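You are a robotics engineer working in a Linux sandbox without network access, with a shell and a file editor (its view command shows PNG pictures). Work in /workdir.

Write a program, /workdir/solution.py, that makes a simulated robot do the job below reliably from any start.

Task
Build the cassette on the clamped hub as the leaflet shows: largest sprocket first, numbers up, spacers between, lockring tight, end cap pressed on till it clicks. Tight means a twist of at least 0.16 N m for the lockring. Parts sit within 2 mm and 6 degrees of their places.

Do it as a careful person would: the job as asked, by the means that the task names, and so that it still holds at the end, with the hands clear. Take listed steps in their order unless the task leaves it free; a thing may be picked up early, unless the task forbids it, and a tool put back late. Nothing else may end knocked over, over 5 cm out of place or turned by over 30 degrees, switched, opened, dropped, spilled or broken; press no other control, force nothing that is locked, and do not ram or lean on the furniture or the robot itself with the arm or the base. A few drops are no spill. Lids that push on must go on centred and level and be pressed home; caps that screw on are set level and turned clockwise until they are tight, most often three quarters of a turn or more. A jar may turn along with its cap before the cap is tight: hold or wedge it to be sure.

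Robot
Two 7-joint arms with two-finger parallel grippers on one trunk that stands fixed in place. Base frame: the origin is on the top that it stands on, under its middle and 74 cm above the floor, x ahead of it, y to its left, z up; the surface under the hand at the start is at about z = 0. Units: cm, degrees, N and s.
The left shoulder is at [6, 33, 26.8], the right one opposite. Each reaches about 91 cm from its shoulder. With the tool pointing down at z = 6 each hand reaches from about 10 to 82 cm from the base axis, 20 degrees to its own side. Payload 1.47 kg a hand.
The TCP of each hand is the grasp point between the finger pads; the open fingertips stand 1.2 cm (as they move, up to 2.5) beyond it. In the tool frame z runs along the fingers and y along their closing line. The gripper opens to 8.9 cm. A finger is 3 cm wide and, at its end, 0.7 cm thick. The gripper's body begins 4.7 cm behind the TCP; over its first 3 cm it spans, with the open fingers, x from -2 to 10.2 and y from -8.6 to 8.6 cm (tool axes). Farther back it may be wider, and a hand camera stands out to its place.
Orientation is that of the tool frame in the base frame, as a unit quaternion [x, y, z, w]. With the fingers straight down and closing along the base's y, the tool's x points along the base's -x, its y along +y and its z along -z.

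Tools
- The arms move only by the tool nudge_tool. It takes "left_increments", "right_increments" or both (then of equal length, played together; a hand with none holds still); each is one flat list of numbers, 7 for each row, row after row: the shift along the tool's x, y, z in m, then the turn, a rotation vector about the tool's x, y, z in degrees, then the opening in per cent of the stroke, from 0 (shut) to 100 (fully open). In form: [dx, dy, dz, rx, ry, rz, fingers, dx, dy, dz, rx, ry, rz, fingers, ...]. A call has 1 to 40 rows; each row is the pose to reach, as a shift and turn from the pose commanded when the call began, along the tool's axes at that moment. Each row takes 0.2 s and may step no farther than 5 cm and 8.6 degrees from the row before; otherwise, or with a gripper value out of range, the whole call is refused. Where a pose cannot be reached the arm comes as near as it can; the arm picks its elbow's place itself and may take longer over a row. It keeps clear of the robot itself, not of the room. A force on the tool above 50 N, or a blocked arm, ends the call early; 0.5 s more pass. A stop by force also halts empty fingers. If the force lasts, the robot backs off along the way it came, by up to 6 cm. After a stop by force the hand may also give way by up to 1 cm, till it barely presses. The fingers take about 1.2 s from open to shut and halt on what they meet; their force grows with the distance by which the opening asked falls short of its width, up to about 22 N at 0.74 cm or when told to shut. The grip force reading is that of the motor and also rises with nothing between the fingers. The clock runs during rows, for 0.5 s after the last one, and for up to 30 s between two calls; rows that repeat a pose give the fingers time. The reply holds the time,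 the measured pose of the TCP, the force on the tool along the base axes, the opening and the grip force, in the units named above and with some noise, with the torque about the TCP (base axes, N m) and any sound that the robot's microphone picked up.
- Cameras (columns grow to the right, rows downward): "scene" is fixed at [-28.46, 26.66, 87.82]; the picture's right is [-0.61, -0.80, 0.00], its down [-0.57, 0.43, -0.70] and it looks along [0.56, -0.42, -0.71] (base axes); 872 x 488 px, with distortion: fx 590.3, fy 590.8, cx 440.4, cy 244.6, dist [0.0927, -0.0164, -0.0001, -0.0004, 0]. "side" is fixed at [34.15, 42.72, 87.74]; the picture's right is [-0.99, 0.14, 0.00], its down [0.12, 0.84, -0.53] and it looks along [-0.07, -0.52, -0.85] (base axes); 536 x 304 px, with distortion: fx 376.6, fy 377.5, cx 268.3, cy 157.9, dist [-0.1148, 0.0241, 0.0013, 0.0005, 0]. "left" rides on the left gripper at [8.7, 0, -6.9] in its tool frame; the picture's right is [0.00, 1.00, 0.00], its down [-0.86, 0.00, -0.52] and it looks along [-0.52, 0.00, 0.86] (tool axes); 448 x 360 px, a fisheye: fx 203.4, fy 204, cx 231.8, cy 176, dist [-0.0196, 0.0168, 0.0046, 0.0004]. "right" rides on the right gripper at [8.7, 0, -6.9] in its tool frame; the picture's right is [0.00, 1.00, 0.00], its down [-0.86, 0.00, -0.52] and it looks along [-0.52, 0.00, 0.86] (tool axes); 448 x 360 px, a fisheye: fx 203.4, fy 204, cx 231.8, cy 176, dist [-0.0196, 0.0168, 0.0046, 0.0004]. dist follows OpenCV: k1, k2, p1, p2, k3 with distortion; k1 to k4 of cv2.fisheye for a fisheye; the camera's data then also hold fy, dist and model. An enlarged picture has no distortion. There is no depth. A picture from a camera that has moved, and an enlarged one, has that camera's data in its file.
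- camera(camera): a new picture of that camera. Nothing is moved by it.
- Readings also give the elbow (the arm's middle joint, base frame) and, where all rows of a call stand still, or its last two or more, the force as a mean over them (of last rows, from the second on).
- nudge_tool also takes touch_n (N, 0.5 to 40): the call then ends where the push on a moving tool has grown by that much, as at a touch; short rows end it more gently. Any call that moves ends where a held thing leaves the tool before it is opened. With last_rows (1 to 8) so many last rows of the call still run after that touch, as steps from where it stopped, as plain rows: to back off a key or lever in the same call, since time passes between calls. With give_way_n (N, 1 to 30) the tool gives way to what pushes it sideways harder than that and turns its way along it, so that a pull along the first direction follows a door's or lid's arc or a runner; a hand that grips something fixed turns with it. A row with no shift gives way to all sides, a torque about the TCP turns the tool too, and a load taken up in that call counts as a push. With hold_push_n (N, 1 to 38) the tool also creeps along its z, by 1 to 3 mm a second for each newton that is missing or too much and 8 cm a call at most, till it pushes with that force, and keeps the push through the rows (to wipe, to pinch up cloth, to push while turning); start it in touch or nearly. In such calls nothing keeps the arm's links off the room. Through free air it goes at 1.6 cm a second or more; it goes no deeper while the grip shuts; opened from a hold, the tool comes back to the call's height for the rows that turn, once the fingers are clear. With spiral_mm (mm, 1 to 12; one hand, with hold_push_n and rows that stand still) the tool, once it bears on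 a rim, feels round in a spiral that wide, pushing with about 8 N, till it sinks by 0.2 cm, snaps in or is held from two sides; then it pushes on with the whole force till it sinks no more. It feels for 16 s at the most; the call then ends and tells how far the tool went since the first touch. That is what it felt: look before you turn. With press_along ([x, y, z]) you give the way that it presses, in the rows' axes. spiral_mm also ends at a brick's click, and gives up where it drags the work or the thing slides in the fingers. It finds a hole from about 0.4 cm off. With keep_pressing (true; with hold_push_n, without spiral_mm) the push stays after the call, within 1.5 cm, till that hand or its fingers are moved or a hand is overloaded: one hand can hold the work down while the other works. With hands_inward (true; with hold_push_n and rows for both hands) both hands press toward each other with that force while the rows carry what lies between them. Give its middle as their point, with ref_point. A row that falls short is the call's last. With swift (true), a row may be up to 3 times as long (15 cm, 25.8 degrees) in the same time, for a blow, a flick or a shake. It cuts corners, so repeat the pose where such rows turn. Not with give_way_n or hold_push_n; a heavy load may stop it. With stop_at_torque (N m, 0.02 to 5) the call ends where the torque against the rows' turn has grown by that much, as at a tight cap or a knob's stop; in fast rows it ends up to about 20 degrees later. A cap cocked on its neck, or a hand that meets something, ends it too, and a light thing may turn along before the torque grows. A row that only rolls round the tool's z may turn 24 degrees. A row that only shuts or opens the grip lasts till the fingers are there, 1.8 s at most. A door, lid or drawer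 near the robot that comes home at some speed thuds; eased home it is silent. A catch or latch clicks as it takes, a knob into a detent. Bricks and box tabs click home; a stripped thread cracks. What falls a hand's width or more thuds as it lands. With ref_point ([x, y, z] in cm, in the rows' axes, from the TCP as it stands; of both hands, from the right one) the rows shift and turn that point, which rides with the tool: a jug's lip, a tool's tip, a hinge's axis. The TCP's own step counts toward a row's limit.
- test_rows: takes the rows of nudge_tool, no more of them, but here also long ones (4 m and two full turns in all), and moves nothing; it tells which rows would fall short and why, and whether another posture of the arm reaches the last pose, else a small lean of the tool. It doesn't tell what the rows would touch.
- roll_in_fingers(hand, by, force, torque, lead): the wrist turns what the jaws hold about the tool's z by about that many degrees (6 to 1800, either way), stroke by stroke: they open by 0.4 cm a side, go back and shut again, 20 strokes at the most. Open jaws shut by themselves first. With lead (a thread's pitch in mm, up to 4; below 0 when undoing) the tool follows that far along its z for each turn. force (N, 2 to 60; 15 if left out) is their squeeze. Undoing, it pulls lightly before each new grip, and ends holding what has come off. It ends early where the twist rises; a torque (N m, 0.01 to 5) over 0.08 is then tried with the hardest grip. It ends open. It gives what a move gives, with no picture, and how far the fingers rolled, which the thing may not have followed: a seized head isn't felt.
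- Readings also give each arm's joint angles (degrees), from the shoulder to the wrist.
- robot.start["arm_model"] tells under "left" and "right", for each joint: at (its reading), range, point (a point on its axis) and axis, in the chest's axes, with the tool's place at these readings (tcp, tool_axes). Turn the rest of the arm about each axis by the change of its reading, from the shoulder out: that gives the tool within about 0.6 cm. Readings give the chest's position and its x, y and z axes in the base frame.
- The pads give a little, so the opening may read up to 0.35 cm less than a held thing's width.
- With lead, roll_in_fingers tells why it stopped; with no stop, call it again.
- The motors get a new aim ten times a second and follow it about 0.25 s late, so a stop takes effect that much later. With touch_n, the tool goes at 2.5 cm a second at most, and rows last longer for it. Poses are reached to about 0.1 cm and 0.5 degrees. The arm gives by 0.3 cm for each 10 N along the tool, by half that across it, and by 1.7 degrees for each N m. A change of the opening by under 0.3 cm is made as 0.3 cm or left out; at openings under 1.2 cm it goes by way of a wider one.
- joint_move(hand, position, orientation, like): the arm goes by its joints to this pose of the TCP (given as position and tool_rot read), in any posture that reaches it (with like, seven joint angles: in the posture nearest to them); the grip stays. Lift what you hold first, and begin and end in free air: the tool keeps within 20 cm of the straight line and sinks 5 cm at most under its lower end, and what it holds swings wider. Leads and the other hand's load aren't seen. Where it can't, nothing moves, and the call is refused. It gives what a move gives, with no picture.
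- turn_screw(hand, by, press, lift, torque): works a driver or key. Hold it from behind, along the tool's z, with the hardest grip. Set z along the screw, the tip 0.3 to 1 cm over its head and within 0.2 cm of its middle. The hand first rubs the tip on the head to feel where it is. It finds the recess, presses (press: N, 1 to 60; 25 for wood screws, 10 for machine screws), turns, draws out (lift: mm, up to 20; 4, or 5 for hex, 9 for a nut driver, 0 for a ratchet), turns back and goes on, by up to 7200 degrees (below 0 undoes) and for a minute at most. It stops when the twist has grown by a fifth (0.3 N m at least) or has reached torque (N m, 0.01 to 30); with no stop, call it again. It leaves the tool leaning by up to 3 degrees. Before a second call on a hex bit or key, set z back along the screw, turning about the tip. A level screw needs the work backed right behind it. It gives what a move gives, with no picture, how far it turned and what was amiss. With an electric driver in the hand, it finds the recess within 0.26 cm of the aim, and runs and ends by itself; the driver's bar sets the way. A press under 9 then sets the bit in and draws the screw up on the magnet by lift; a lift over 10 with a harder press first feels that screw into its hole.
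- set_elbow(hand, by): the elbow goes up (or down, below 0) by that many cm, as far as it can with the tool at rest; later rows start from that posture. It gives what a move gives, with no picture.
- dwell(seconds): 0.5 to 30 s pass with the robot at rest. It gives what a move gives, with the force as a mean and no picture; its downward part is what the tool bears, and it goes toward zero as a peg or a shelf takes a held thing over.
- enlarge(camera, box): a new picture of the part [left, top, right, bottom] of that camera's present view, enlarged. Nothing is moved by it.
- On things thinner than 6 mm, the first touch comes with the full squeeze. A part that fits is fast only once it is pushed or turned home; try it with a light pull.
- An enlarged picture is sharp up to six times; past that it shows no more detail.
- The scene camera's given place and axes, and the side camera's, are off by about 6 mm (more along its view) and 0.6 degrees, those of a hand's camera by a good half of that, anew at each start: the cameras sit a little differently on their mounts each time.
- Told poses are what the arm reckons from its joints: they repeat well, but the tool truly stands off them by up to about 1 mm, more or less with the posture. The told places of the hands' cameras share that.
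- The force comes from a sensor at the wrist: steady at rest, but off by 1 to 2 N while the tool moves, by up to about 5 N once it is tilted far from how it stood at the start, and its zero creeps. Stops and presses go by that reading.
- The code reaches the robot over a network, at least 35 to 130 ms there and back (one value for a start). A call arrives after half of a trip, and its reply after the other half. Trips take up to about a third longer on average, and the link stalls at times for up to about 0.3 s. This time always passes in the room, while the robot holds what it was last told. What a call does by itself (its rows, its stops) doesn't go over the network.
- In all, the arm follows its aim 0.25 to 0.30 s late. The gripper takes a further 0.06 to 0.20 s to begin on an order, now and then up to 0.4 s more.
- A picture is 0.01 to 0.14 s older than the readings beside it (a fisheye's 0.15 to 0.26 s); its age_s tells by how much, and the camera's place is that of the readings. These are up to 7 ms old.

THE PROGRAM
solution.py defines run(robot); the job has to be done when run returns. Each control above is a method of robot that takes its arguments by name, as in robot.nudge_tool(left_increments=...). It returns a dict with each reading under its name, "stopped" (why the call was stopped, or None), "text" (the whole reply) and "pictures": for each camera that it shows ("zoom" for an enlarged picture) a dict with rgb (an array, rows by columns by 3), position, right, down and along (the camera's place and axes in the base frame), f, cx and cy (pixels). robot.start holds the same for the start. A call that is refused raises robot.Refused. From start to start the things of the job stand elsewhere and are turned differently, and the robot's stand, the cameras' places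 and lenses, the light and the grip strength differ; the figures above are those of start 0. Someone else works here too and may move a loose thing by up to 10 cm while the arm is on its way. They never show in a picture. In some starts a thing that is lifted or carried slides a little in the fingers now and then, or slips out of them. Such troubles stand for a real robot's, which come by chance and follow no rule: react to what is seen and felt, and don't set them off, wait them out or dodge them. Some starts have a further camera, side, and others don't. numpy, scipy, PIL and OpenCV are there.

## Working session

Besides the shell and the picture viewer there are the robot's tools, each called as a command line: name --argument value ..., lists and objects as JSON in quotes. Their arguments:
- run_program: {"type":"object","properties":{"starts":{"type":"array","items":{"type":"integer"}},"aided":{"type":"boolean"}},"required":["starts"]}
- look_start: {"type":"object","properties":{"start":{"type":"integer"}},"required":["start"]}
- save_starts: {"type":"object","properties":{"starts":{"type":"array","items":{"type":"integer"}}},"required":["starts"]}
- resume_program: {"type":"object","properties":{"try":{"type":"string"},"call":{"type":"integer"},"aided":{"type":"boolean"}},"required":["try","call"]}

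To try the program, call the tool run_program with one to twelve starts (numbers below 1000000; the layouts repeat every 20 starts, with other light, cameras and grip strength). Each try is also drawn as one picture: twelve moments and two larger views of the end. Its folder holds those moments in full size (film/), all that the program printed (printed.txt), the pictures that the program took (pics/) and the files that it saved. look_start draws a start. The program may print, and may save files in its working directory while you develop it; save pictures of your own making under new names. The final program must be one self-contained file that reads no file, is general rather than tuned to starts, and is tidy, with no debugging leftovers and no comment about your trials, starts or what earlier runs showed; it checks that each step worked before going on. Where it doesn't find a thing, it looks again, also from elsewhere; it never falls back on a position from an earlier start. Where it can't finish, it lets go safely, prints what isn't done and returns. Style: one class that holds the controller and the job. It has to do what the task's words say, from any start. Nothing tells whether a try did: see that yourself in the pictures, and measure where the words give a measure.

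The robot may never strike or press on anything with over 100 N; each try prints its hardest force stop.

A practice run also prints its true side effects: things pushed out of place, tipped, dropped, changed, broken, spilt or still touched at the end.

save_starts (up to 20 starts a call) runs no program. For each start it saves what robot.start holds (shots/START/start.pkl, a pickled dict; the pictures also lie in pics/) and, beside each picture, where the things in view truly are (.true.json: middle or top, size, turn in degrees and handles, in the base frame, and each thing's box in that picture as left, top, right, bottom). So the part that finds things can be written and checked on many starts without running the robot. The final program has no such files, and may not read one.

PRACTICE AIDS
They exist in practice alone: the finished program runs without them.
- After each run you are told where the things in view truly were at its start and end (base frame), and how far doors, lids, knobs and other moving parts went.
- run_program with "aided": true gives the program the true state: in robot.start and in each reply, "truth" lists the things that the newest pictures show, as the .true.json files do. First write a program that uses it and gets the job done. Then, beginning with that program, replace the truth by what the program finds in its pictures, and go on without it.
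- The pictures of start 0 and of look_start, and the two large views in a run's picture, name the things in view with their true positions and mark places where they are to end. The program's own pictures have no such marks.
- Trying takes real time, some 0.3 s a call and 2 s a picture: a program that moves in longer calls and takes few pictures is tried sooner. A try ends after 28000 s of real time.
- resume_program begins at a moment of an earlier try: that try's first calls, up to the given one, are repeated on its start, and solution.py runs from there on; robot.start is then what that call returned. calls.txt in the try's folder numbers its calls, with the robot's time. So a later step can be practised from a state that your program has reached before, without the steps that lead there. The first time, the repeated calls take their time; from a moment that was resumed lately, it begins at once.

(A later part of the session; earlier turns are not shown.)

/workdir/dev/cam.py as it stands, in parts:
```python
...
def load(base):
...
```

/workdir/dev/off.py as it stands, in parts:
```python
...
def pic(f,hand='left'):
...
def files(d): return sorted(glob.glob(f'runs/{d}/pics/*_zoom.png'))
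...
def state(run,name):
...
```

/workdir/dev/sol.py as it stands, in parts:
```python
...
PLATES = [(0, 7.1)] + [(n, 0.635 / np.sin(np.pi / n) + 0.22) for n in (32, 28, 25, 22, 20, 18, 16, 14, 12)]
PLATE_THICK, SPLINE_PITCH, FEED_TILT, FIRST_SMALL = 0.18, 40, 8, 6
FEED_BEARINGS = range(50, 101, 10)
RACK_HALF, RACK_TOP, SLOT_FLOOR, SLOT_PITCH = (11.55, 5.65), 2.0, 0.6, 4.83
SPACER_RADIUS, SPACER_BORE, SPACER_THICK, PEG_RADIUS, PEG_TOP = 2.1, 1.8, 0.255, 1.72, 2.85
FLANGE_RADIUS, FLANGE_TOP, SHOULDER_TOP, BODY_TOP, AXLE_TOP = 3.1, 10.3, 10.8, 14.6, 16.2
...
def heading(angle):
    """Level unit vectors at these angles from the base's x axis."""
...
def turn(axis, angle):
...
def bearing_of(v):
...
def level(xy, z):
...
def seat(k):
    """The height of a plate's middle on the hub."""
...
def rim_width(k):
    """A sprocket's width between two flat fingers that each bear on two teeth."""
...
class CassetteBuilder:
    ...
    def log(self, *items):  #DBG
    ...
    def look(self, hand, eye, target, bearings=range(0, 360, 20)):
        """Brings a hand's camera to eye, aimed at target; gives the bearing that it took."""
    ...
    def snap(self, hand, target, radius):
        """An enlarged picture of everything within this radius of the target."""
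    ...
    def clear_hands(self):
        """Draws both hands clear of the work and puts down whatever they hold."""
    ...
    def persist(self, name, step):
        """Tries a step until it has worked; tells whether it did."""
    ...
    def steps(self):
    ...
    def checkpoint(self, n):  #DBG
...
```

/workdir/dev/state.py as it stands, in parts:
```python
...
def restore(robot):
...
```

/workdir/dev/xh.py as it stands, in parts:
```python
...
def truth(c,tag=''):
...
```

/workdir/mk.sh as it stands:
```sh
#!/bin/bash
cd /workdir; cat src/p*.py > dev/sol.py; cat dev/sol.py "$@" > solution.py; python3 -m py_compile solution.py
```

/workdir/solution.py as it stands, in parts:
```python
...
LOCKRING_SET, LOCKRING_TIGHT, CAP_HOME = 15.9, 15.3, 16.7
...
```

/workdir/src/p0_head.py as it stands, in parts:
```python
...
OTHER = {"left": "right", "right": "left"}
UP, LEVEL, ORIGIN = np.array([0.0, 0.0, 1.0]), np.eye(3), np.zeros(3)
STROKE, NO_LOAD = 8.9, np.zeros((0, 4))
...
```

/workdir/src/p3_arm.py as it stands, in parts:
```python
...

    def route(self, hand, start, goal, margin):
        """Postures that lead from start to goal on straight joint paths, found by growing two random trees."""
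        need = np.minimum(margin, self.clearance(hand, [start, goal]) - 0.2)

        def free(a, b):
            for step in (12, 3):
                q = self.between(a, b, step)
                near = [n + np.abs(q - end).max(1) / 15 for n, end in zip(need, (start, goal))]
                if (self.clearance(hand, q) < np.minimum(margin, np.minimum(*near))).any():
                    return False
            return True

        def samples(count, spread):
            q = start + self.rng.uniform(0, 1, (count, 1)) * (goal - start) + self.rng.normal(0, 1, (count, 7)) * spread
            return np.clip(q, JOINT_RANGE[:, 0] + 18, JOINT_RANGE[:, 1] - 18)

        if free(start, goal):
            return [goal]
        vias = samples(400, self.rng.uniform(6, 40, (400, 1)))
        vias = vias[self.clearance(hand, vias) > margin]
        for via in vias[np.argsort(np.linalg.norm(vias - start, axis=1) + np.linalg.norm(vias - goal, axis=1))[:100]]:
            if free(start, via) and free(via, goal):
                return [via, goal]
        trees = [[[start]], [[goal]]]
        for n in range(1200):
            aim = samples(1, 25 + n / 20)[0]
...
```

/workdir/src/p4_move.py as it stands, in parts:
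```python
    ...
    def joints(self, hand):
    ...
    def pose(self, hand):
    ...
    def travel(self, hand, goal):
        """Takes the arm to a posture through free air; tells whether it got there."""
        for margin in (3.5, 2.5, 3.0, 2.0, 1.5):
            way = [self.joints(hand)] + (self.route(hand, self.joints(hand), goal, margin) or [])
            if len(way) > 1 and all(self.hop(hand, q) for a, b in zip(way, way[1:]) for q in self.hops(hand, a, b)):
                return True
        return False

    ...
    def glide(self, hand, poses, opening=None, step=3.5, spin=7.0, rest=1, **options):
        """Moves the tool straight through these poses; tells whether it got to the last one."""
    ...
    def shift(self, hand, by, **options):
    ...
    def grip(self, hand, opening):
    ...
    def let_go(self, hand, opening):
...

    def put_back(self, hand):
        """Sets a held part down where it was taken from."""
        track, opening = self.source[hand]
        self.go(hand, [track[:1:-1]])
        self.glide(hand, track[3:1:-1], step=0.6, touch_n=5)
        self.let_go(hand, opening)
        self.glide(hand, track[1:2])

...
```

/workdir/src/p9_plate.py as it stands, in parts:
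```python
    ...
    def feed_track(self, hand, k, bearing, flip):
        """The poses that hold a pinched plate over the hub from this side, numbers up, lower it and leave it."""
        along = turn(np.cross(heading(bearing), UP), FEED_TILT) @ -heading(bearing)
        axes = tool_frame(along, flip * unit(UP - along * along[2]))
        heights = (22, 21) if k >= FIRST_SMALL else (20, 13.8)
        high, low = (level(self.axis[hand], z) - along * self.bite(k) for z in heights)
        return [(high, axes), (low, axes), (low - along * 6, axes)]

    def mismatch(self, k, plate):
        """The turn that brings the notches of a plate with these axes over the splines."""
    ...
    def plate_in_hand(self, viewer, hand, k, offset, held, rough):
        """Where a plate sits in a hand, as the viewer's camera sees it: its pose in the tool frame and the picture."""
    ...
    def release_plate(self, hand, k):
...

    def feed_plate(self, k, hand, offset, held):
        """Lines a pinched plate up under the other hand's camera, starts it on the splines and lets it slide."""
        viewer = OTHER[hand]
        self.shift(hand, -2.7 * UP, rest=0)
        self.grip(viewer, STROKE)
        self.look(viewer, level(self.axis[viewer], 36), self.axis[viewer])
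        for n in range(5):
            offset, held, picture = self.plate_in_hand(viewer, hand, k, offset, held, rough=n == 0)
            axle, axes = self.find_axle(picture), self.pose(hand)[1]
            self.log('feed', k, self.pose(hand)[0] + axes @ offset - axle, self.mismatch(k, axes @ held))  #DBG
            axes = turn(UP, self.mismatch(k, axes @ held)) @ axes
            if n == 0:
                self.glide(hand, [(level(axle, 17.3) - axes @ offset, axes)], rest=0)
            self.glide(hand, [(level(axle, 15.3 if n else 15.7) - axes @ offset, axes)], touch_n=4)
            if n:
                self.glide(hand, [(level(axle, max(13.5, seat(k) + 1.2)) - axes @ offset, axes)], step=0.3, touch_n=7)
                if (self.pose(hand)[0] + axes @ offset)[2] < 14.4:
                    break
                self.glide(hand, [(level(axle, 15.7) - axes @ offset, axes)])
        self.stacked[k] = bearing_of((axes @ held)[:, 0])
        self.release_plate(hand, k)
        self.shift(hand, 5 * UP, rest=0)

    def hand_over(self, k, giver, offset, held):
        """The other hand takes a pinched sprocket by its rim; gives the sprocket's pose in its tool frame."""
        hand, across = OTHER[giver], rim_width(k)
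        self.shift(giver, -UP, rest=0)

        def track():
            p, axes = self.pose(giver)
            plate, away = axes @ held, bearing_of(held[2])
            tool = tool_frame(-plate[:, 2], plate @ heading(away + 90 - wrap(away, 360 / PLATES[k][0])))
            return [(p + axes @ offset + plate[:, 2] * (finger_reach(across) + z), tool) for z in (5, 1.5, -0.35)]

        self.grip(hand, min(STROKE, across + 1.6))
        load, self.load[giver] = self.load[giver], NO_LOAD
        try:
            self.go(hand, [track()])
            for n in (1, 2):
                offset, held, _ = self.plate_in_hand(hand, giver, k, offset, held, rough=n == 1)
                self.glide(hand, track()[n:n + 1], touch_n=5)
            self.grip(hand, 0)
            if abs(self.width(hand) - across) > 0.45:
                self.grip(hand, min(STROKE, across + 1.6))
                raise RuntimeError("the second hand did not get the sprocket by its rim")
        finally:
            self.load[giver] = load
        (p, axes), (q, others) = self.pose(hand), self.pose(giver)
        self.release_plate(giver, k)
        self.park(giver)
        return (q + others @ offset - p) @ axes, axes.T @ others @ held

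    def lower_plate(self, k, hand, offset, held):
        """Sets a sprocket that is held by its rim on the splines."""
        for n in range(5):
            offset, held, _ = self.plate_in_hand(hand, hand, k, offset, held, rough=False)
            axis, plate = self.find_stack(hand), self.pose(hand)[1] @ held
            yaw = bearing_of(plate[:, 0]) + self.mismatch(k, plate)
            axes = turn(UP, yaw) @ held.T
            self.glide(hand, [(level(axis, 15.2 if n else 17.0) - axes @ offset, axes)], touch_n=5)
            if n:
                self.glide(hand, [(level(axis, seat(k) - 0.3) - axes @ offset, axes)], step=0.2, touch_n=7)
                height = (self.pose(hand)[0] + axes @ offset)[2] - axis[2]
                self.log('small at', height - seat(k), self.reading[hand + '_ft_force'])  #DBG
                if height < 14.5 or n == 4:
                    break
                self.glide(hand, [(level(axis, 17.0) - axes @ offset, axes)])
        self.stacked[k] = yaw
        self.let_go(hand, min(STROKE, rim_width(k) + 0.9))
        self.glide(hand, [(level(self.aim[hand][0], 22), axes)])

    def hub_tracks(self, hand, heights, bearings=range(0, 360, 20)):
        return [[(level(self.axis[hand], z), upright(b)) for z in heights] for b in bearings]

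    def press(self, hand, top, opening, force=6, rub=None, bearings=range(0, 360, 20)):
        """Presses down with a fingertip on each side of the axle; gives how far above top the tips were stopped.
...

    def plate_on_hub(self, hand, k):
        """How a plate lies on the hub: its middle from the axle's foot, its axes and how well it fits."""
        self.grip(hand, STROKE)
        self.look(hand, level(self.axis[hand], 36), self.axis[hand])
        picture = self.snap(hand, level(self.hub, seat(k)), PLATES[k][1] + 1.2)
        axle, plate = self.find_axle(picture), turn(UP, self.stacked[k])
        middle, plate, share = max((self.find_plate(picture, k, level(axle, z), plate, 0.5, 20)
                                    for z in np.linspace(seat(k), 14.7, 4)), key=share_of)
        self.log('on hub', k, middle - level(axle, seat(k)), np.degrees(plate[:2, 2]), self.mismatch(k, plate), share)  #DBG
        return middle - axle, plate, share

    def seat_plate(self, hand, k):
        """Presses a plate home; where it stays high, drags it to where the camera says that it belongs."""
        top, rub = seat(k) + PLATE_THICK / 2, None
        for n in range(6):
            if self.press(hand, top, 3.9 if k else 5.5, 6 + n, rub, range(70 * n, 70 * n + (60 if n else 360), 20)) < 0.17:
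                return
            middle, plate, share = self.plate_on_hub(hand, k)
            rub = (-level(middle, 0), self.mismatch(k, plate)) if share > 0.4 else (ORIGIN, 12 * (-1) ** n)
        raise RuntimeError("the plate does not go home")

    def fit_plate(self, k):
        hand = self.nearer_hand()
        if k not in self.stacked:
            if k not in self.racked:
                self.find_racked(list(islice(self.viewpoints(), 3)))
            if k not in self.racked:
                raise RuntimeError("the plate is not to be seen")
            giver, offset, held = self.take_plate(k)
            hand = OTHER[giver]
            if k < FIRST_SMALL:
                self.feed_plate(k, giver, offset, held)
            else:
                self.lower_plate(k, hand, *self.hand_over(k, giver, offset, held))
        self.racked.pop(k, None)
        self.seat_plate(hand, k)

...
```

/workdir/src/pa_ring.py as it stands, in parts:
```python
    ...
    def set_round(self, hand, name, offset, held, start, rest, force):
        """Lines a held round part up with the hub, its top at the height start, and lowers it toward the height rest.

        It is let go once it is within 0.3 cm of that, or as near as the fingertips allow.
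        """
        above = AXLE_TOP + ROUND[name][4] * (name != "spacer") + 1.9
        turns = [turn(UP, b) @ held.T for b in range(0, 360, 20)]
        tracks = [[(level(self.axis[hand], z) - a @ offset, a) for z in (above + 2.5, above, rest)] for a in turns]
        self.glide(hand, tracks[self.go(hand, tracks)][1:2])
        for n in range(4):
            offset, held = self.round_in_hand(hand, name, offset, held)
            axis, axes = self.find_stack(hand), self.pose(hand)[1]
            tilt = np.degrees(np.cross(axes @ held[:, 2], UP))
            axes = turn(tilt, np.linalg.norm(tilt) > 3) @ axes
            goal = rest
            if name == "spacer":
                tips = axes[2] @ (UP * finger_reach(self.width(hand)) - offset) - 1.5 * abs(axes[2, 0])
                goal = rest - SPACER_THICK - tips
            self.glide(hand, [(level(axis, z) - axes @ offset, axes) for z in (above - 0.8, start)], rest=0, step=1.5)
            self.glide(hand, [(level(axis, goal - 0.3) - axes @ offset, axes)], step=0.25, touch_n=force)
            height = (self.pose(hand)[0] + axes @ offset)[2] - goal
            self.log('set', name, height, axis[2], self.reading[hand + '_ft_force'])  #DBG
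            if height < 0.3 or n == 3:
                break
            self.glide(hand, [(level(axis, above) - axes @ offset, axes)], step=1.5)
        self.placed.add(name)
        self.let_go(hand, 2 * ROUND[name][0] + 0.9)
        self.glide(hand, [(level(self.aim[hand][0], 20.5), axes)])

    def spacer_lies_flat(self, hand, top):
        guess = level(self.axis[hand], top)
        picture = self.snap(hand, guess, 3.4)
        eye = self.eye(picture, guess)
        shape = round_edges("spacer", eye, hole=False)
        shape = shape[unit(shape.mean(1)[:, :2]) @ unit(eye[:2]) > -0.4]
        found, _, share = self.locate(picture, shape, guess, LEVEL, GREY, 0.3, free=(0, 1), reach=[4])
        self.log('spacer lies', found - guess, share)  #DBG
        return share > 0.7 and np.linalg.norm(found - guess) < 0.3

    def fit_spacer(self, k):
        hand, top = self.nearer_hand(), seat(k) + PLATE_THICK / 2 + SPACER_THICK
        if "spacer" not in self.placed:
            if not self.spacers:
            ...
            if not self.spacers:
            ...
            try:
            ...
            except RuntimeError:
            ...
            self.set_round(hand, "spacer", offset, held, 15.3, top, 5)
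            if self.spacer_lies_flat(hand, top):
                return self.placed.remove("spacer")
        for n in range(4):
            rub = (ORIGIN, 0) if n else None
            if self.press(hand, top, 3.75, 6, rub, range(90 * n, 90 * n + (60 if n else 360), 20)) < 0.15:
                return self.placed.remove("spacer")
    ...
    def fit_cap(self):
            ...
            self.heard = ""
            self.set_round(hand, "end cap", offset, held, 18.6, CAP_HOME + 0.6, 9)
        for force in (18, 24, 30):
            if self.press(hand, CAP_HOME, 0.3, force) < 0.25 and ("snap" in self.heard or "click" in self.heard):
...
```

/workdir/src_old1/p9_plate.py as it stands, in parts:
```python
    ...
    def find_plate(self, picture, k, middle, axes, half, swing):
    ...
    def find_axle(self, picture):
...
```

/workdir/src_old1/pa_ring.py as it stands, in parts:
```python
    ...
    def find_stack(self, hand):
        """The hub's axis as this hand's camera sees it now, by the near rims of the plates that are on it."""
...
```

```bash
cd /workdir && python3 - <<'E'
def sub(f,a,b):
    s=open(f).read(); assert s.count(a)==1,(f,a,s.count(a)); open(f,'w').write(s.replace(a,b))
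sub('src/p3_arm.py','def route(self, hand, start, goal, margin):','def route(self, hand, start, goal, margin, detour):')
sub('src/p3_arm.py','        if free(start, goal):\n','        if not detour and free(start, goal):\n')
sub('src/p4_move.py','''        for margin in (3.5, 2.5, 3.0, 2.0, 1.5):
            way = [self.joints(hand)] + (self.route(hand, self.joints(hand), goal, margin) or [])
''','''        for margin, detour in ((3.5, False), (2.5, False), (3.0, True), (2.0, True), (1.5, True)):
            way = [self.joints(hand)] + (self.route(hand, self.joints(hand), goal, margin, detour) or [])
''')
sub('src/p0_head.py','PLATE_THICK, SPLINE_PITCH, FEED_TILT, FIRST_SMALL = 0.18, 40, 8, 6','PLATE_THICK, SPLINE_PITCH, FIRST_SMALL = 0.18, 40, 6')
sub('src/p0_head.py','FEED_BEARINGS = range(50, 101, 10)','FEED_BEARINGS, FEED_DEPTH = range(50, 101, 10), 13.8')
f='src/p9_plate.py'
sub(f,'FEED_TILT) @','5 if k else 8) @')
sub(f,'(20, 13.8)','(20, FEED_DEPTH)')
s=open(f).read()
a=s.index('    def feed_plate('); b=s.index('    def hand_over(')
s=s[:a]+'''    def thread(self, hand, place, axes, offset):
        """Lowers a held plate's middle toward a place; where it lands on the splines' ends, feels round for the way in.

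        Tells whether the plate is on the splines.
        """
        def is_on():
            p, tool = self.pose(hand)
            self.log('thread', (p + tool @ offset) - place)  #DBG
            return (p + tool @ offset)[2] < max(BODY_TOP - 0.25, place[2] + 0.45)

        self.glide(hand, [(place - axes @ offset, axes)], step=0.2, touch_n=6)
        if not is_on():
            self.glide(hand, [self.aim[hand]], rest=2, hold_push_n=6, spiral_mm=3, press_along=(-axes[2]).tolist())
        return is_on()

    def feed_plate(self, k, hand, offset, held):
        """Lines a pinched plate up under the other hand's camera, starts it on the splines and lets it slide."""
        viewer = OTHER[hand]
        self.shift(hand, -2.7 * UP, rest=0)
        self.grip(viewer, STROKE)
        self.look(viewer, level(self.axis[viewer], 36), self.axis[viewer])
        for n, twist in enumerate((0, *TWISTS)):
            offset, held, picture = self.plate_in_hand(viewer, hand, k, offset, held, rough=n == 0)
            axle, axes = self.find_axle(picture), self.pose(hand)[1]
            self.log('feed', k, self.pose(hand)[0] + axes @ offset - axle, self.mismatch(k, axes @ held))  #DBG
            axes = turn(UP, self.mismatch(k, axes @ held) + twist) @ axes
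            if n == 0:
                self.glide(hand, [(level(axle, 17.3) - axes @ offset, axes)], rest=0)
            self.glide(hand, [(level(axle, 15.2 if n else 15.7) - axes @ offset, axes)], touch_n=4)
            if n and self.thread(hand, level(axle, FEED_DEPTH), axes, offset):
                break
            if n:
                self.glide(hand, [(level(axle, 15.7) - axes @ offset, axes)])
        else:
            raise RuntimeError("the plate does not go onto the splines")
        self.shift(hand, UP * (FEED_DEPTH - (self.aim[hand][0] + axes @ offset)[2]), rest=0)
        self.stacked[k] = bearing_of((axes @ held)[:, 0])
        self.release_plate(hand, k)
        self.shift(hand, 5 * UP, rest=0)

'''+s[b:]
a=s.index('    def lower_plate('); b=s.index('    def hub_tracks(')
s=s[:a]+'''    def lower_plate(self, k, hand, offset, held):
        """Sets a sprocket that is held by its rim on the splines."""
        for n, twist in enumerate((0, *TWISTS)):
            offset, held, _ = self.plate_in_hand(hand, hand, k, offset, held, rough=False)
            axis, plate = self.find_stack(hand), self.pose(hand)[1] @ held
            yaw = bearing_of(plate[:, 0]) + self.mismatch(k, plate)
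            axes = turn(UP, yaw + twist) @ held.T
            self.glide(hand, [(level(axis, 15.2 if n else 17.0) - axes @ offset, axes)], touch_n=5)
            if n and self.thread(hand, level(axis, axis[2] + seat(k) - 0.3), axes, offset) or n == len(TWISTS):
                break
            if n:
                self.glide(hand, [(level(axis, 17.0) - axes @ offset, axes)])
        self.stacked[k] = yaw
        self.let_go(hand, min(STROKE, rim_width(k) + 0.9))
        self.glide(hand, [(level(self.aim[hand][0], 22), axes)])

'''+s[b:]
a=s.index('    def plate_on_hub('); b=s.index('    def fit_plate(')
s=s[:a]+'''    def plate_on_hub(self, hand, k):
        """How a plate lies on the hub: its middle from the axle's foot, its axes and how well it fits."""
        self.grip(hand, STROKE)
        self.look(hand, level(self.axis[hand], 36), self.axis[hand])
        picture = self.snap(hand, level(self.hub, seat(k)), PLATES[k][1] + 1.6)
        axle, plate = self.find_axle(picture), turn(UP, self.stacked[k])
        poses = [(level(axle, z), plate, 0.3) for z in np.linspace(seat(k), BODY_TOP, 4)]
        poses += [(level(axle, BODY_TOP) + 0.6 * heading(a), turn(heading(a + 90), tilt) @ plate, 0.6)
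                  for a in range(0, 360, 60) for tilt in (0, 15)]
        middle, plate, share = max((self.find_plate(picture, k, *pose, 20) for pose in poses), key=share_of)
        self.log('on hub', k, middle - level(axle, seat(k)), np.degrees(plate[:2, 2]), self.mismatch(k, plate), share)  #DBG
        return middle - axle, plate, share

    def seat_plate(self, hand, k):
        """Presses a plate home; where it stays high, drags it to where the camera says that it belongs."""
        top, rub = seat(k) + PLATE_THICK / 2, None
        for n in range(6):
            height = self.press(hand, top, 3.9 if k else 5.5, 6 + n, rub, range(70 * n, 70 * n + (60 if n else 360), 20))
            if height < 0.14:
                return
            middle, plate, share = self.plate_on_hub(hand, k)
            rub = (-level(middle, 0), self.mismatch(k, plate)) if share > 0.4 else (ORIGIN, 12 * (-1) ** n)
            if height < 0.24 and np.linalg.norm(rub[0]) < (0.12 if k else 0.3) and abs(rub[1]) < 3:
                return
        raise RuntimeError("the plate does not go home")

'''+s[b:]
open(f,'w').write(s)
sub('src/p0_head.py','RACK_HALF, RACK_TOP','TWISTS = (0, 0, 1.5, -1.5, 3, -3)\nRACK_HALF, RACK_TOP')
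f='src/pa_ring.py'
s=open(f).read()
a=s.index('    def spacer_lies_flat('); b=s.index('    def fit_spacer(')
s=s[:a]+s[b:]
open(f,'w').write(s)
sub(f,'''            if self.spacer_lies_flat(hand, top):
                return self.placed.remove("spacer")
''','')
sub(f,'20)) < 0.15:','20)) < 0.22:')
E
cat > dev/t19.py <<'E'
from off import *
c=state('033_start104','left17'); c.stacked[2]=-10
F=files('033_start104')[-6:]
for f in F:
    picture=pic(f,'right'); k=2
    axle, plate = c.find_axle(picture), turn(UP, c.stacked[k]); t=time.time()
    poses = [(level(axle, z), plate, 0.3) for z in np.linspace(seat(k), BODY_TOP, 4)]
    poses += [(level(axle, BODY_TOP) + 0.6 * heading(a), turn(heading(a + 90), tilt) @ plate, 0.6) for a in range(0, 360, 60) for tilt in (0, 15)]
    R=[c.find_plate(picture, k, *pose, 20) for pose in poses]
    middle, plate, share = max(R, key=share_of)
    print(f[-12:],middle-axle,np.degrees(plate[:2,2]),c.mismatch(k,plate),share,np.round([r[2] for r in R],2),time.time()-t)
E
cd dev; python3 t19.py
```

```text
695_zoom.png [-0.01  0.   14.47] [1.31 1.18] 19.544349220598228 0.19165085388994307 [0.14 0.15 0.17 0.19 0.18 0.14 0.19 0.13 0.19 0.1  0.15 0.13 0.13 0.12 0.17 0.16] 7.033514976501465
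709_zoom.png [-0.01 -0.02 13.84] [ 2.17 -0.87] -0.1397721919381496 0.2153558052434457 [0.17 0.14 0.22 0.2  0.13 0.12 0.18 0.14 0.18 0.12 0.19 0.11 0.17 0.15 0.16 0.13] 7.422715425491333
724_zoom.png [ 0.02 -0.03 14.49] [0.43 0.34] -0.09742561287121987 0.19288389513108614 [0.15 0.14 0.16 0.19 0.16 0.15 0.18 0.15 0.16 0.12 0.15 0.13 0.1  0.11 0.17 0.16] 7.1039369106292725
738_zoom.png [-0.01  0.05 14.46] [0.71 0.27] -0.03239835060605856 0.2270168855534709 [0.15 0.13 0.17 0.22 0.21 0.16 0.22 0.13 0.22 0.13 0.21 0.14 0.22 0.18 0.23 0.19] 6.804348468780518
752_zoom.png [-0.01  0.03 14.29] [0.03 1.62] -0.13182825854614322 0.2153558052434457 [0.16 0.13 0.14 0.19 0.17 0.11 0.17 0.15 0.22 0.15 0.16 0.15 0.19 0.18 0.17 0.13] 6.7456910610198975
767_zoom.png [-0.03  0.   14.16] [-1.91 -1.17] -0.028138297724709105 0.20702402957486138 [0.12 0.14 0.13 0.18 0.13 0.14 0.16 0.15 0.18 0.13 0.21 0.15 0.16 0.16 0.16 0.17] 6.949305534362793Traceback (most recent call last):
  File "<stdin>", line 10, in <module>
  File "<stdin>", line 2, in sub
AssertionError: ('src/p0_head.py', 'PLATE_THICK, SPLINE_PITCH, FEED_TILT, FIRST_SMALL = 0.18, 40, 8, 6', 0)
```

```bash
cd /workdir && grep -n "FEED_" src/*.py | cut -c1-120; python3 mont.py v/a.png 3 520 $(ls runs/033_start104/pics/*zoom.png | tail -3); tail -3 runs/033_start104/printed.txt; grep "on hub" runs/033_start104/log.txt | tail -2
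```

```text
src/p0b_parts.py:3:PLATE_THICK, SPLINE_PITCH, FEED_TILT, FIRST_SMALL = 0.18, 40, 8, 6
src/p0b_parts.py:4:FEED_BEARINGS = range(50, 101, 10)
src/p9_plate.py:20:        along = turn(np.cross(heading(bearing), UP), FEED_TILT) @ -heading(bearing)
src/p9_plate.py:32:        tracks = [self.feed_track(hand, k, bearing if hand == "left" else -bearing, flip) for bearing
28-tooth sprocket: the plate does not go home
28-tooth sprocket: the plate does not go home
Not done: 28-tooth sprocket, spacer 2, 25-tooth sprocket, spacer 3, 22-tooth sprocket, spacer 4, 20-tooth sprocket, spacer 5, 18-tooth sprocket, spacer 6, 16-tooth sprocket, spacer 7, 14-tooth sprocket, spacer 8, 12-tooth sprocket, lockring, end cap
[992] on hub 2 [-0.02, 0.05, 3.48] [-0.32, 1.23] -0.18 0.2
[1015] on hub 2 [-0.07, 0.01, 3.41] [-1.63, 0.39] -0.02 0.19
```

View /workdir/v/a.png

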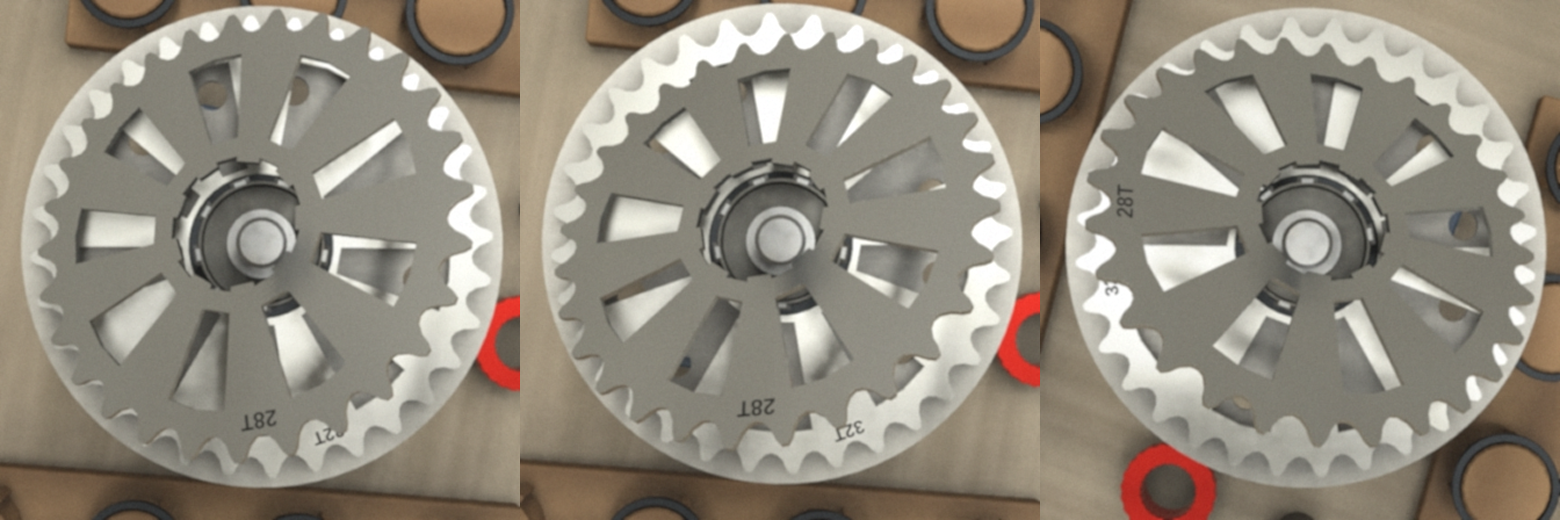

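```bash
cd /workdir && cat > dev/ed.py <<'E'
def sub(f,a,b):
    f='/workdir/src/'+f; s=open(f).read(); assert s.count(a)==1,(f,a,s.count(a)); open(f,'w').write(s.replace(a,b))
def between(f,a,b,new):
    f='/workdir/src/'+f; s=open(f).read(); i=s.index(a); j=s.index(b,i+1) if b else len(s); open(f,'w').write(s[:i]+new+s[j:])
E
cd dev; python3 - <<'E'
from ed import *
sub('p0b_parts.py','PLATE_THICK, SPLINE_PITCH, FEED_TILT, FIRST_SMALL = 0.18, 40, 8, 6','PLATE_THICK, SPLINE_PITCH, FIRST_SMALL = 0.18, 40, 6')
sub('p0b_parts.py','FEED_BEARINGS = range(50, 101, 10)','FEED_BEARINGS, FEED_DEPTH, TWISTS = range(50, 101, 10), 13.8, (0, 0, 1.5, -1.5, 3, -3)')
f='p9_plate.py'
sub(f,'FEED_TILT) @','5 if k else 8) @')
sub(f,'(20, 13.8)','(20, FEED_DEPTH)')
between(f,'    def feed_plate(','    def hand_over(','''    def thread(self, hand, place, axes, offset):
        """Lowers a held plate's middle toward a place; where it lands on the splines' ends, feels round for the way in.

        Tells whether the plate is on the splines.
        """
        def is_on():
            p, tool = self.pose(hand)
            self.log('thread', (p + tool @ offset) - place)  #DBG
            return (p + tool @ offset)[2] < max(BODY_TOP - 0.25, place[2] + 0.45)

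        self.glide(hand, [(place - axes @ offset, axes)], step=0.2, touch_n=6)
        if not is_on():
            self.glide(hand, [self.aim[hand]], rest=2, hold_push_n=6, spiral_mm=3, press_along=(-axes[2]).tolist())
        return is_on()

    def feed_plate(self, k, hand, offset, held):
        """Lines a pinched plate up under the other hand's camera, starts it on the splines and lets it slide."""
        viewer = OTHER[hand]
        self.shift(hand, -2.7 * UP, rest=0)
        self.grip(viewer, STROKE)
        self.look(viewer, level(self.axis[viewer], 36), self.axis[viewer])
        for n, twist in enumerate((0, *TWISTS)):
            offset, held, picture = self.plate_in_hand(viewer, hand, k, offset, held, rough=n == 0)
            axle, axes = self.find_axle(picture), self.pose(hand)[1]
            self.log('feed', k, self.pose(hand)[0] + axes @ offset - axle, self.mismatch(k, axes @ held))  #DBG
            axes = turn(UP, self.mismatch(k, axes @ held) + twist) @ axes
            if n == 0:
                self.glide(hand, [(level(axle, 17.3) - axes @ offset, axes)], rest=0)
            self.glide(hand, [(level(axle, 15.2 if n else 15.7) - axes @ offset, axes)], touch_n=4)
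            if n and self.thread(hand, level(axle, FEED_DEPTH), axes, offset):
                break
            if n:
                self.glide(hand, [(level(axle, 15.7) - axes @ offset, axes)])
        else:
            raise RuntimeError("the plate does not go onto the splines")
        self.shift(hand, UP * (FEED_DEPTH - (self.aim[hand][0] + axes @ offset)[2]), rest=0)
        self.stacked[k] = bearing_of((axes @ held)[:, 0])
        self.release_plate(hand, k)
        self.shift(hand, 5 * UP, rest=0)

''')
between(f,'    def lower_plate(','    def hub_tracks(','''    def lower_plate(self, k, hand, offset, held):
        """Sets a sprocket that is held by its rim on the splines."""
        for n, twist in enumerate((0, *TWISTS)):
            offset, held, _ = self.plate_in_hand(hand, hand, k, offset, held, rough=False)
            axis, plate = self.find_stack(hand), self.pose(hand)[1] @ held
            yaw = bearing_of(plate[:, 0]) + self.mismatch(k, plate)
            axes = turn(UP, yaw + twist) @ held.T
            self.glide(hand, [(level(axis, 15.2 if n else 17.0) - axes @ offset, axes)], touch_n=5)
            if n and self.thread(hand, level(axis, axis[2] + seat(k) - 0.3), axes, offset) or n == len(TWISTS):
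                break
            if n:
                self.glide(hand, [(level(axis, 17.0) - axes @ offset, axes)])
        self.stacked[k] = yaw
        self.let_go(hand, min(STROKE, rim_width(k) + 0.9))
        self.glide(hand, [(level(self.aim[hand][0], 22), axes)])

''')
between(f,'    def plate_on_hub(','    def fit_plate(','''    def plate_on_hub(self, hand, k):
        """How a plate lies on the hub: its middle from the axle's foot, its axes and how well it fits."""
        self.grip(hand, STROKE)
        self.look(hand, level(self.axis[hand], 36), self.axis[hand])
        picture = self.snap(hand, level(self.hub, seat(k)), PLATES[k][1] + 1.6)
        axle, flat = self.find_axle(picture), turn(UP, self.stacked[k])
        centred = [(level(axle, z), flat) for z in np.linspace(seat(k), BODY_TOP, 4)]
        hooked = [(level(axle, BODY_TOP - tilt / 60) + 0.8 * heading(a), turn(heading(a + 90), tilt) @ flat)
                  for a in range(0, 360, 30) for tilt in (10, 25)]
        for poses in (centred, hooked):
            middle, plate, share = max((self.find_plate(picture, k, *pose, 0.5, 20) for pose in poses), key=share_of)
            self.log('on hub', k, middle - level(axle, seat(k)), np.degrees(plate[:2, 2]), self.mismatch(k, plate), share)  #DBG
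            if share > 0.35:
                return middle - axle, plate
        return None

    def seat_plate(self, hand, k):
        """Presses a plate home; where it stays high, drags it to where the camera says that it belongs."""
        top, rub = seat(k) + PLATE_THICK / 2, None
        for n in range(6):
            height = self.press(hand, top, 3.9 if k else 5.5, 6 + n, rub, range(70 * n, 70 * n + (60 if n else 360), 20))
            if height < 0.14:
                return
            seen = self.plate_on_hub(hand, k)
            rub = (-level(seen[0], 0), self.mismatch(k, seen[1])) if seen else (ORIGIN, 12 * (-1) ** n)
            if height < 0.24 and np.linalg.norm(rub[0]) < (0.12 if k else 0.3) and abs(rub[1]) < 3:
                return
        raise RuntimeError("the plate does not go home")

''')
sub(f,'''        """How a plate lies on the hub: its middle from the axle's foot, its axes and how well it fits."""''','''        """How a plate lies on the hub: its middle from the axle's foot and its axes; None if it does not show."""''')
f='pa_ring.py'
between(f,'    def spacer_lies_flat(','    def fit_spacer(','')
sub(f,'''            if self.spacer_lies_flat(hand, top):
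                return self.placed.remove("spacer")
''','')
sub(f,'20)) < 0.15:','20)) < 0.22:')
E
python3 - <<'E'
s=open('t19.py').read()
s=s.replace("0.6 * heading(a), turn(heading(a + 90), tilt) @ plate, 0.6) for a in range(0, 360, 60) for tilt in (0, 15)]","0.8 * heading(a)-UP*tilt/60, turn(heading(a + 90), tilt) @ plate, 0.5) for a in range(0, 360, 30) for tilt in (10, 25)]").replace('[-6:]','[-3:]')
open('t19.py','w').write(s)
E
python3 t19.py
```

```text
738_zoom.png [ 0.72 -0.42 13.73] [ 24.02 -10.  ] 11.298347988223782 0.48700173310225303 [0.15 0.13 0.17 0.22 0.12 0.28 0.15 0.14 0.15 0.14 0.14 0.12 0.13 0.14 0.14 0.11 0.12 0.12 0.13 0.15 0.12 0.12 0.12 0.13 0.16 0.14 0.15 0.49] 12.210804224014282
752_zoom.png [ 0.    0.01 14.49] [ 1.86 -0.94] 19.464227753123367 0.1893939393939394 [0.16 0.13 0.14 0.19 0.12 0.15 0.13 0.13 0.14 0.13 0.13 0.13 0.14 0.13 0.14 0.11 0.13 0.13 0.14 0.13 0.14 0.12 0.14 0.15 0.14 0.16 0.11 0.16] 11.293194055557251
767_zoom.png [-0.01 -0.02 14.46] [ 1.7 -0.2] -8.697427198871694 0.18371212121212122 [0.12 0.14 0.13 0.18 0.12 0.18 0.13 0.13 0.14 0.13 0.12 0.11 0.13 0.15 0.13 0.11 0.12 0.1  0.15 0.13 0.12 0.13 0.1  0.14 0.16 0.14 0.14 0.16] 11.009568452835083
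```

```bash
cd /workdir && ./emb.sh 027_start0 plate9; python3 -c "
import pickle; s=pickle.load(open('runs/027_start0/plate9.pkl','rb')); print({k:(v if k in('stacked','axis','hub','opening','phase','placed','racked','source') else type(v).__name__) for k,v in s.items()})"
cat > dev/x12.py <<'E'

def run(robot):
    c=restore(robot); c.racked={}; c.source={}; c.placed=set(); c.carried=None
    for name,step in c.steps()[-2:]:
        if not c.persist(name,step): break
        c.checkpoint(name[:3]); truth(c)
    c.clear_hands()
E
./mk.sh dev/xh.py dev/state.py dev/x12.py
```

```text
[['569', '798.0', 's', 'nudge_tool'], ['570', '798.1', 's', 'camera']]
{'rng': 'Generator', 'aim': 'dict', 'opening': {'left': 0.8, 'right': np.float64(6.064711889179665)}, 'load': 'dict', 'mount': 'dict', 'hub': array([25.84743196, -8.9538804 ,  0.        ]), 'axis': {'right': array([25.78353515, -8.96504952,  0.        ]), 'left': array([25.91132877, -8.94271129,  0.        ])}, 'phase': np.float64(-19.782901048703888), 'racked': {}, 'stacked': {0: np.float64(-143.48787753359312), 1: np.float64(-99.81674383066816), 2: np.float64(-140.30645872815174), 3: np.float64(-99.95829947000907), 4: np.float64(-99.81804870528883), 5: np.float64(-99.84451404978205), 6: np.float64(100.18924341043268), 7: np.float64(-139.61201827334943), 8: np.float64(139.96393587585814), 9: np.float64(-139.81684835057445)}, 'boxes': 'list', 'spacers': 'list', 'last': 'dict', 'first': 'dict'}
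```

resume_program --try "027_start0" --call 569 --aided true

```text
start 0: the program ran to its end; ended at 1082 s after 113 calls; force stops 0; side effects: none; picture: runs/035_start0/film.png
truly, at the start (base frame, cm): spoke guard middle [35.2, -34.0, 7.7], turned -90.0 degrees; shiny thirty-two-tooth sprocket middle [37.6, 15.8, 7.3], turned -90.0 degrees; sprocket spacer middle [12.4, 4.3, 2.7], turned -90.0 degrees; shiny twenty-eight-tooth sprocket middle [30.3, -34.0, 6.5], turned -90.0 degrees; sprocket spacer middle [11.9, -20.6, 2.7], turned -93.0 degrees; shiny twenty-five-tooth sprocket middle [27.9, 15.8, 5.9], turned -90.0 degrees; sprocket spacer middle [18.8, 4.2, 2.7], turned -90.0 degrees; shiny twenty-two-tooth sprocket middle [32.7, 15.8, 5.3], turned -90.0 degrees; sprocket spacer middle [18.3, -20.9, 2.7], turned -93.0 degrees; shiny twenty-tooth sprocket middle [20.6, -34.0, 4.9], turned -90.0 degrees; sprocket spacer middle [25.2, 4.2, 2.7], turned -90.0 degrees; shiny eighteen-tooth sprocket middle [23.1, 15.7, 4.5], turned -90.0 degrees; sprocket spacer middle [24.7, -21.2, 2.7], turned -93.0 degrees; shiny sixteen-tooth sprocket middle [25.4, -34.0, 4.1], turned -90.0 degrees; sprocket spacer middle [31.6, 4.2, 2.7], turned -90.0 degrees; shiny fourteen-tooth sprocket middle [18.2, 15.7, 3.7], turned -90.0 degrees
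truly, at the end (base frame, cm): spoke guard middle [25.8, -9.0, 10.4], turned -54.0 degrees; shiny thirty-two-tooth sprocket middle [25.8, -9.0, 10.9], turned -10.0 degrees; shiny twenty-eight-tooth sprocket middle [25.8, -9.0, 11.3], turned -50.0 degrees; shiny twenty-five-tooth sprocket middle [25.8, -9.0, 11.8], turned -10.0 degrees; shiny twenty-two-tooth sprocket middle [25.8, -9.0, 12.2], turned -10.0 degrees; sprocket spacer middle [25.8, -9.0, 14.1], turned -83.0 degrees; shiny twenty-tooth sprocket middle [25.8, -9.0, 12.6], turned -10.0 degrees; shiny eighteen-tooth sprocket middle [25.8, -9.0, 13.0], turned -170.0 degrees; shiny sixteen-tooth sprocket middle [25.8, -9.0, 13.4], turned -50.0 degrees; shiny fourteen-tooth sprocket middle [25.8, -9.0, 13.9], turned -130.0 degrees; shiny twelve-tooth sprocket middle [25.8, -9.0, 14.3], turned -50.0 degrees; lockring middle [25.8, -9.0, 14.6], turned -128.0 degrees; axle end cap middle [25.8, -9.0, 15.8], turned -63.0 degrees; pedal barrel middle [32.0, -47.5, 5.2], turned -90.0 degrees; large bearing middle [18.6, -44.1, 2.5], turned -90.0 degrees; peg board middle [25.8, -47.5, 1.9], turned -90.0 degrees
```

```bash
cd /workdir; cat runs/035_start0/printed.txt; grep -v "\] jm\|glide.*\[\]$" runs/035_start0/log.txt | cut -c1-260; grep "glide.*stopped" runs/035_start0/log.txt | cut -c1-200
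```

```text
[800] STEP lockring
[800] send {'left': 0, 'right': 0}
[808] loose lockring [([14.4, -2.7, 1.9], 1.0)]
[808] send {'left': 123, 'right': 123}
[820] take lockring right 0 200 [14.11, -2.7, 1.47] [-0.24, -0.1, 0.07] 1.0
[831] in hand lockring slide [-0.04, 0.0, 0.07] [0.75, 0.17] 1.0
[831] stack [-0.03, -0.06, 0.04] 0.41
[835] set lockring 0.08 0.04 [-0.6, -0.2, -0.2]
[841] stack [-0.12, -0.07, 0.1] 0.4
[886] roll 720.0 None : 5 [25.8, -8.99, 17.44]
[939] roll 720.0 None : 6 [25.79, -9.0, 17.22]
[1001] roll 692.0 the twist at the wrist rose to the torque asked for : 7
stopped: the twist at the wrist rose to the torque asked for [25.79, -9.02, 17.03]
[1011] twists [0.25, 0.26, 0.24, 0.25]
[1018] press 15.3 -0.02 None
[1019] TRUTH  10.4 10.9 11.3 11.8 12.2 12.6 13.0 13.4 13.9 14.1 14.3 14.6
[1019] STEP end cap
[1019] send {'left': 0, 'right': 0}
[1025] loose end cap [([17.1, -8.4, 0.7], 1.0), ([26.6, -16.2, 2.2], 0.31), ([26.4, -27.7, 1.9], 0.21), ([18.9, -18.9, 2.8], 0.33), ([29.6, -16.7, 1.8], 0.31)]
[1025] send {'left': 201, 'right': 250}
[1037] take end cap left -25 180 [17.26, -8.02, 1.95] [0.01, -0.02, -0.05] 1.0
[1050] in hand end cap slide [0.06, -0.03, -0.05] [-1.89, -0.64] 0.62
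[1050] stack [-0.12, -0.11, 0.06] 0.43
[1053] set end cap 0.51 0.06 [-0.2, -0.4, 2.2]
[1054] in hand end cap slide [-0.01, 0.04, -0.01] [-3.31, -1.94] 0.71
[1054] stack [-0.13, -0.08, 0.04] 0.42
[1057] set end cap 0.63 0.04 [-0.6, -0.7, 2.2]
[1059] in hand end cap slide [0.08, -0.03, -0.11] [-7.84, -3.54] 0.79
[1059] stack [-0.11, -0.11, 0.05] 0.39
[1062] set end cap 0.48 0.05 [-0.9, -0.4, 1.5]
[1063] in hand end cap slide [0.09, 0.03, -0.01] [-2.88, 0.05] 0.79
[1063] stack [-0.11, -0.07, 0.06] 0.4
[1067] set end cap -0.22 0.06 [2.2, -1.2, 3.0]
[1073] glide left [25.91, -8.94, 18.08] err [0.09, -0.12, 1.2] w 0.22 F [-1.3, -0.3, 0.8] stopped in row 7 (left hand): the force on the tool changed by as much ['heard: snap']
[1075] press 16.7 0.12 None
[1076] TRUTH  10.4 10.9 11.3 11.8 12.2 12.6 13.0 13.4 13.9 14.1 14.3 14.6 15.8
[833] glide right [25.71, -9.03, 17.09] err [0.03, 0.03, 0.38] w 3.82 F [-0.6, -0.2, -0.2] stopped in row 6 (right hand): the force on the tool changed by as muc []
[1016] glide right [25.78, -8.97, 17.44] err [-0.01, 0.06, 0.34] w 2.45 F [-0.6, -0.3, -0.2] stopped in row 5 (right hand): the force on the tool changed by as muc []
[1051] glide left [25.71, -9.04, 18.53] err [0.09, -0.02, 0.81] w 1.87 F [-0.2, -0.4, 2.2] stopped in row 7 (left hand): the force on the tool changed by as much []
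[1055] glide left [25.8, -9.0, 18.52] err [-0.07, -0.06, 0.93] w 1.87 F [-0.6, -0.7, 2.2] stopped in row 7 (left hand): the force on the tool changed by as much []
[1060] glide left [26.11, -8.88, 18.4] err [0.08, 0.02, 0.78] w 1.87 F [-0.9, -0.4, 1.5] stopped in row 7 (left hand): the force on the tool changed by as much []
[1073] glide left [25.91, -8.94, 18.08] err [0.09, -0.12, 1.2] w 0.22 F [-1.3, -0.3, 0.8] stopped in row 7 (left hand): the force on the tool changed by as much ['heard: snap']
```

```bash
cd /workdir/dev && python3 - <<'E'
from ed import *
f='p9_plate.py'
between(f,'    def thread(','    def feed_plate(','')
sub('p4_move.py','    def put_back(','''    def thread(self, hand, offset, place, axes, limit, force=6):
        """Lowers a point of a held part toward a place; where the part lands on a rim, feels round for the way in.

        Tells whether the point got below the height limit.
        """
        def is_on():
            p, tool = self.pose(hand)
            self.log('thread', (p + tool @ offset) - place, limit - place[2])  #DBG
            return (p + tool @ offset)[2] < limit

        self.glide(hand, [(place - axes @ offset, axes)], step=0.2, touch_n=force)
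        if not is_on():
            self.glide(hand, [self.aim[hand]], rest=2, hold_push_n=force, spiral_mm=3, press_along=(-axes[2]).tolist())
        return is_on()

    def put_back(''')
sub(f,'self.thread(hand, level(axle, FEED_DEPTH), axes, offset)','self.thread(hand, offset, level(axle, FEED_DEPTH), axes, BODY_TOP - 0.25)')
sub(f,'''            if n and self.thread(hand, level(axis, axis[2] + seat(k) - 0.3), axes, offset) or n == len(TWISTS):
''','''            home, limit = axis + UP * (seat(k) - 0.3), axis[2] + max(BODY_TOP - 0.25, seat(k) + 0.15)
            if n and self.thread(hand, offset, home, axes, limit) or n == len(TWISTS):
''')
f='pa_ring.py'
between(f,'            self.glide(hand, [(level(axis, goal - 0.3)','            self.glide(hand, [(level(axis, above) -','''            if self.thread(hand, offset, level(axis, goal - 0.3), axes, goal + 0.3, force) or n == 3:
                break
''')
sub(f,'18.6, CAP_HOME + 0.6, 9)','18.6, CAP_HOME + 0.6, 14)')
sub(f,'for force in (18, 24, 30):','for force in (24, 30, 36):')
E
cd ..; ./mk.sh; grep -n "def set_round" -A32 solution.py
```

```text
1294:    def set_round(self, hand, name, offset, held, start, rest, force):
1295-        """Lines a held round part up with the hub, its top at the height start, and lowers it toward the height rest.
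1296-
1297-        It is let go once it is within 0.3 cm of that, or as near as the fingertips allow.
1298-        """
1299-        above = AXLE_TOP + ROUND[name][4] * (name != "spacer") + 1.9
1300-        turns = [turn(UP, b) @ held.T for b in range(0, 360, 20)]
1301-        tracks = [[(level(self.axis[hand], z) - a @ offset, a) for z in (above + 2.5, above, rest)] for a in turns]
1302-        self.glide(hand, tracks[self.go(hand, tracks)][1:2])
1303-        for n in range(4):
1304-            offset, held = self.round_in_hand(hand, name, offset, held)
1305-            axis, axes = self.find_stack(hand), self.pose(hand)[1]
1306-            tilt = np.degrees(np.cross(axes @ held[:, 2], UP))
1307-            axes = turn(tilt, np.linalg.norm(tilt) > 3) @ axes
1308-            goal = rest
1309-            if name == "spacer":
1310-                tips = axes[2] @ (UP * finger_reach(self.width(hand)) - offset) - 1.5 * abs(axes[2, 0])
1311-                goal = rest - SPACER_THICK - tips
1312-            self.glide(hand, [(level(axis, z) - axes @ offset, axes) for z in (above - 0.8, start)], rest=0, step=1.5)
1313-            if self.thread(hand, offset, level(axis, goal - 0.3), axes, goal + 0.3, force) or n == 3:
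1314-                break
1315-            self.glide(hand, [(level(axis, above) - axes @ offset, axes)], step=1.5)
1316-        self.placed.add(name)
1317-        self.let_go(hand, 2 * ROUND[name][0] + 0.9)
1318-        self.glide(hand, [(level(self.aim[hand][0], 20.5), axes)])
1319-
1320-    def fit_spacer(self, k):
1321-        hand, top = self.nearer_hand(), seat(k) + PLATE_THICK / 2 + SPACER_THICK
1322-        if "spacer" not in self.placed:
1323-            if not self.spacers:
1324-                self.spacers = next(filter(None, map(self.pegged_spacers, self.viewpoints())), [])
1325-            if not self.spacers:
1326-                raise RuntimeError("no spacer is to be seen")
```

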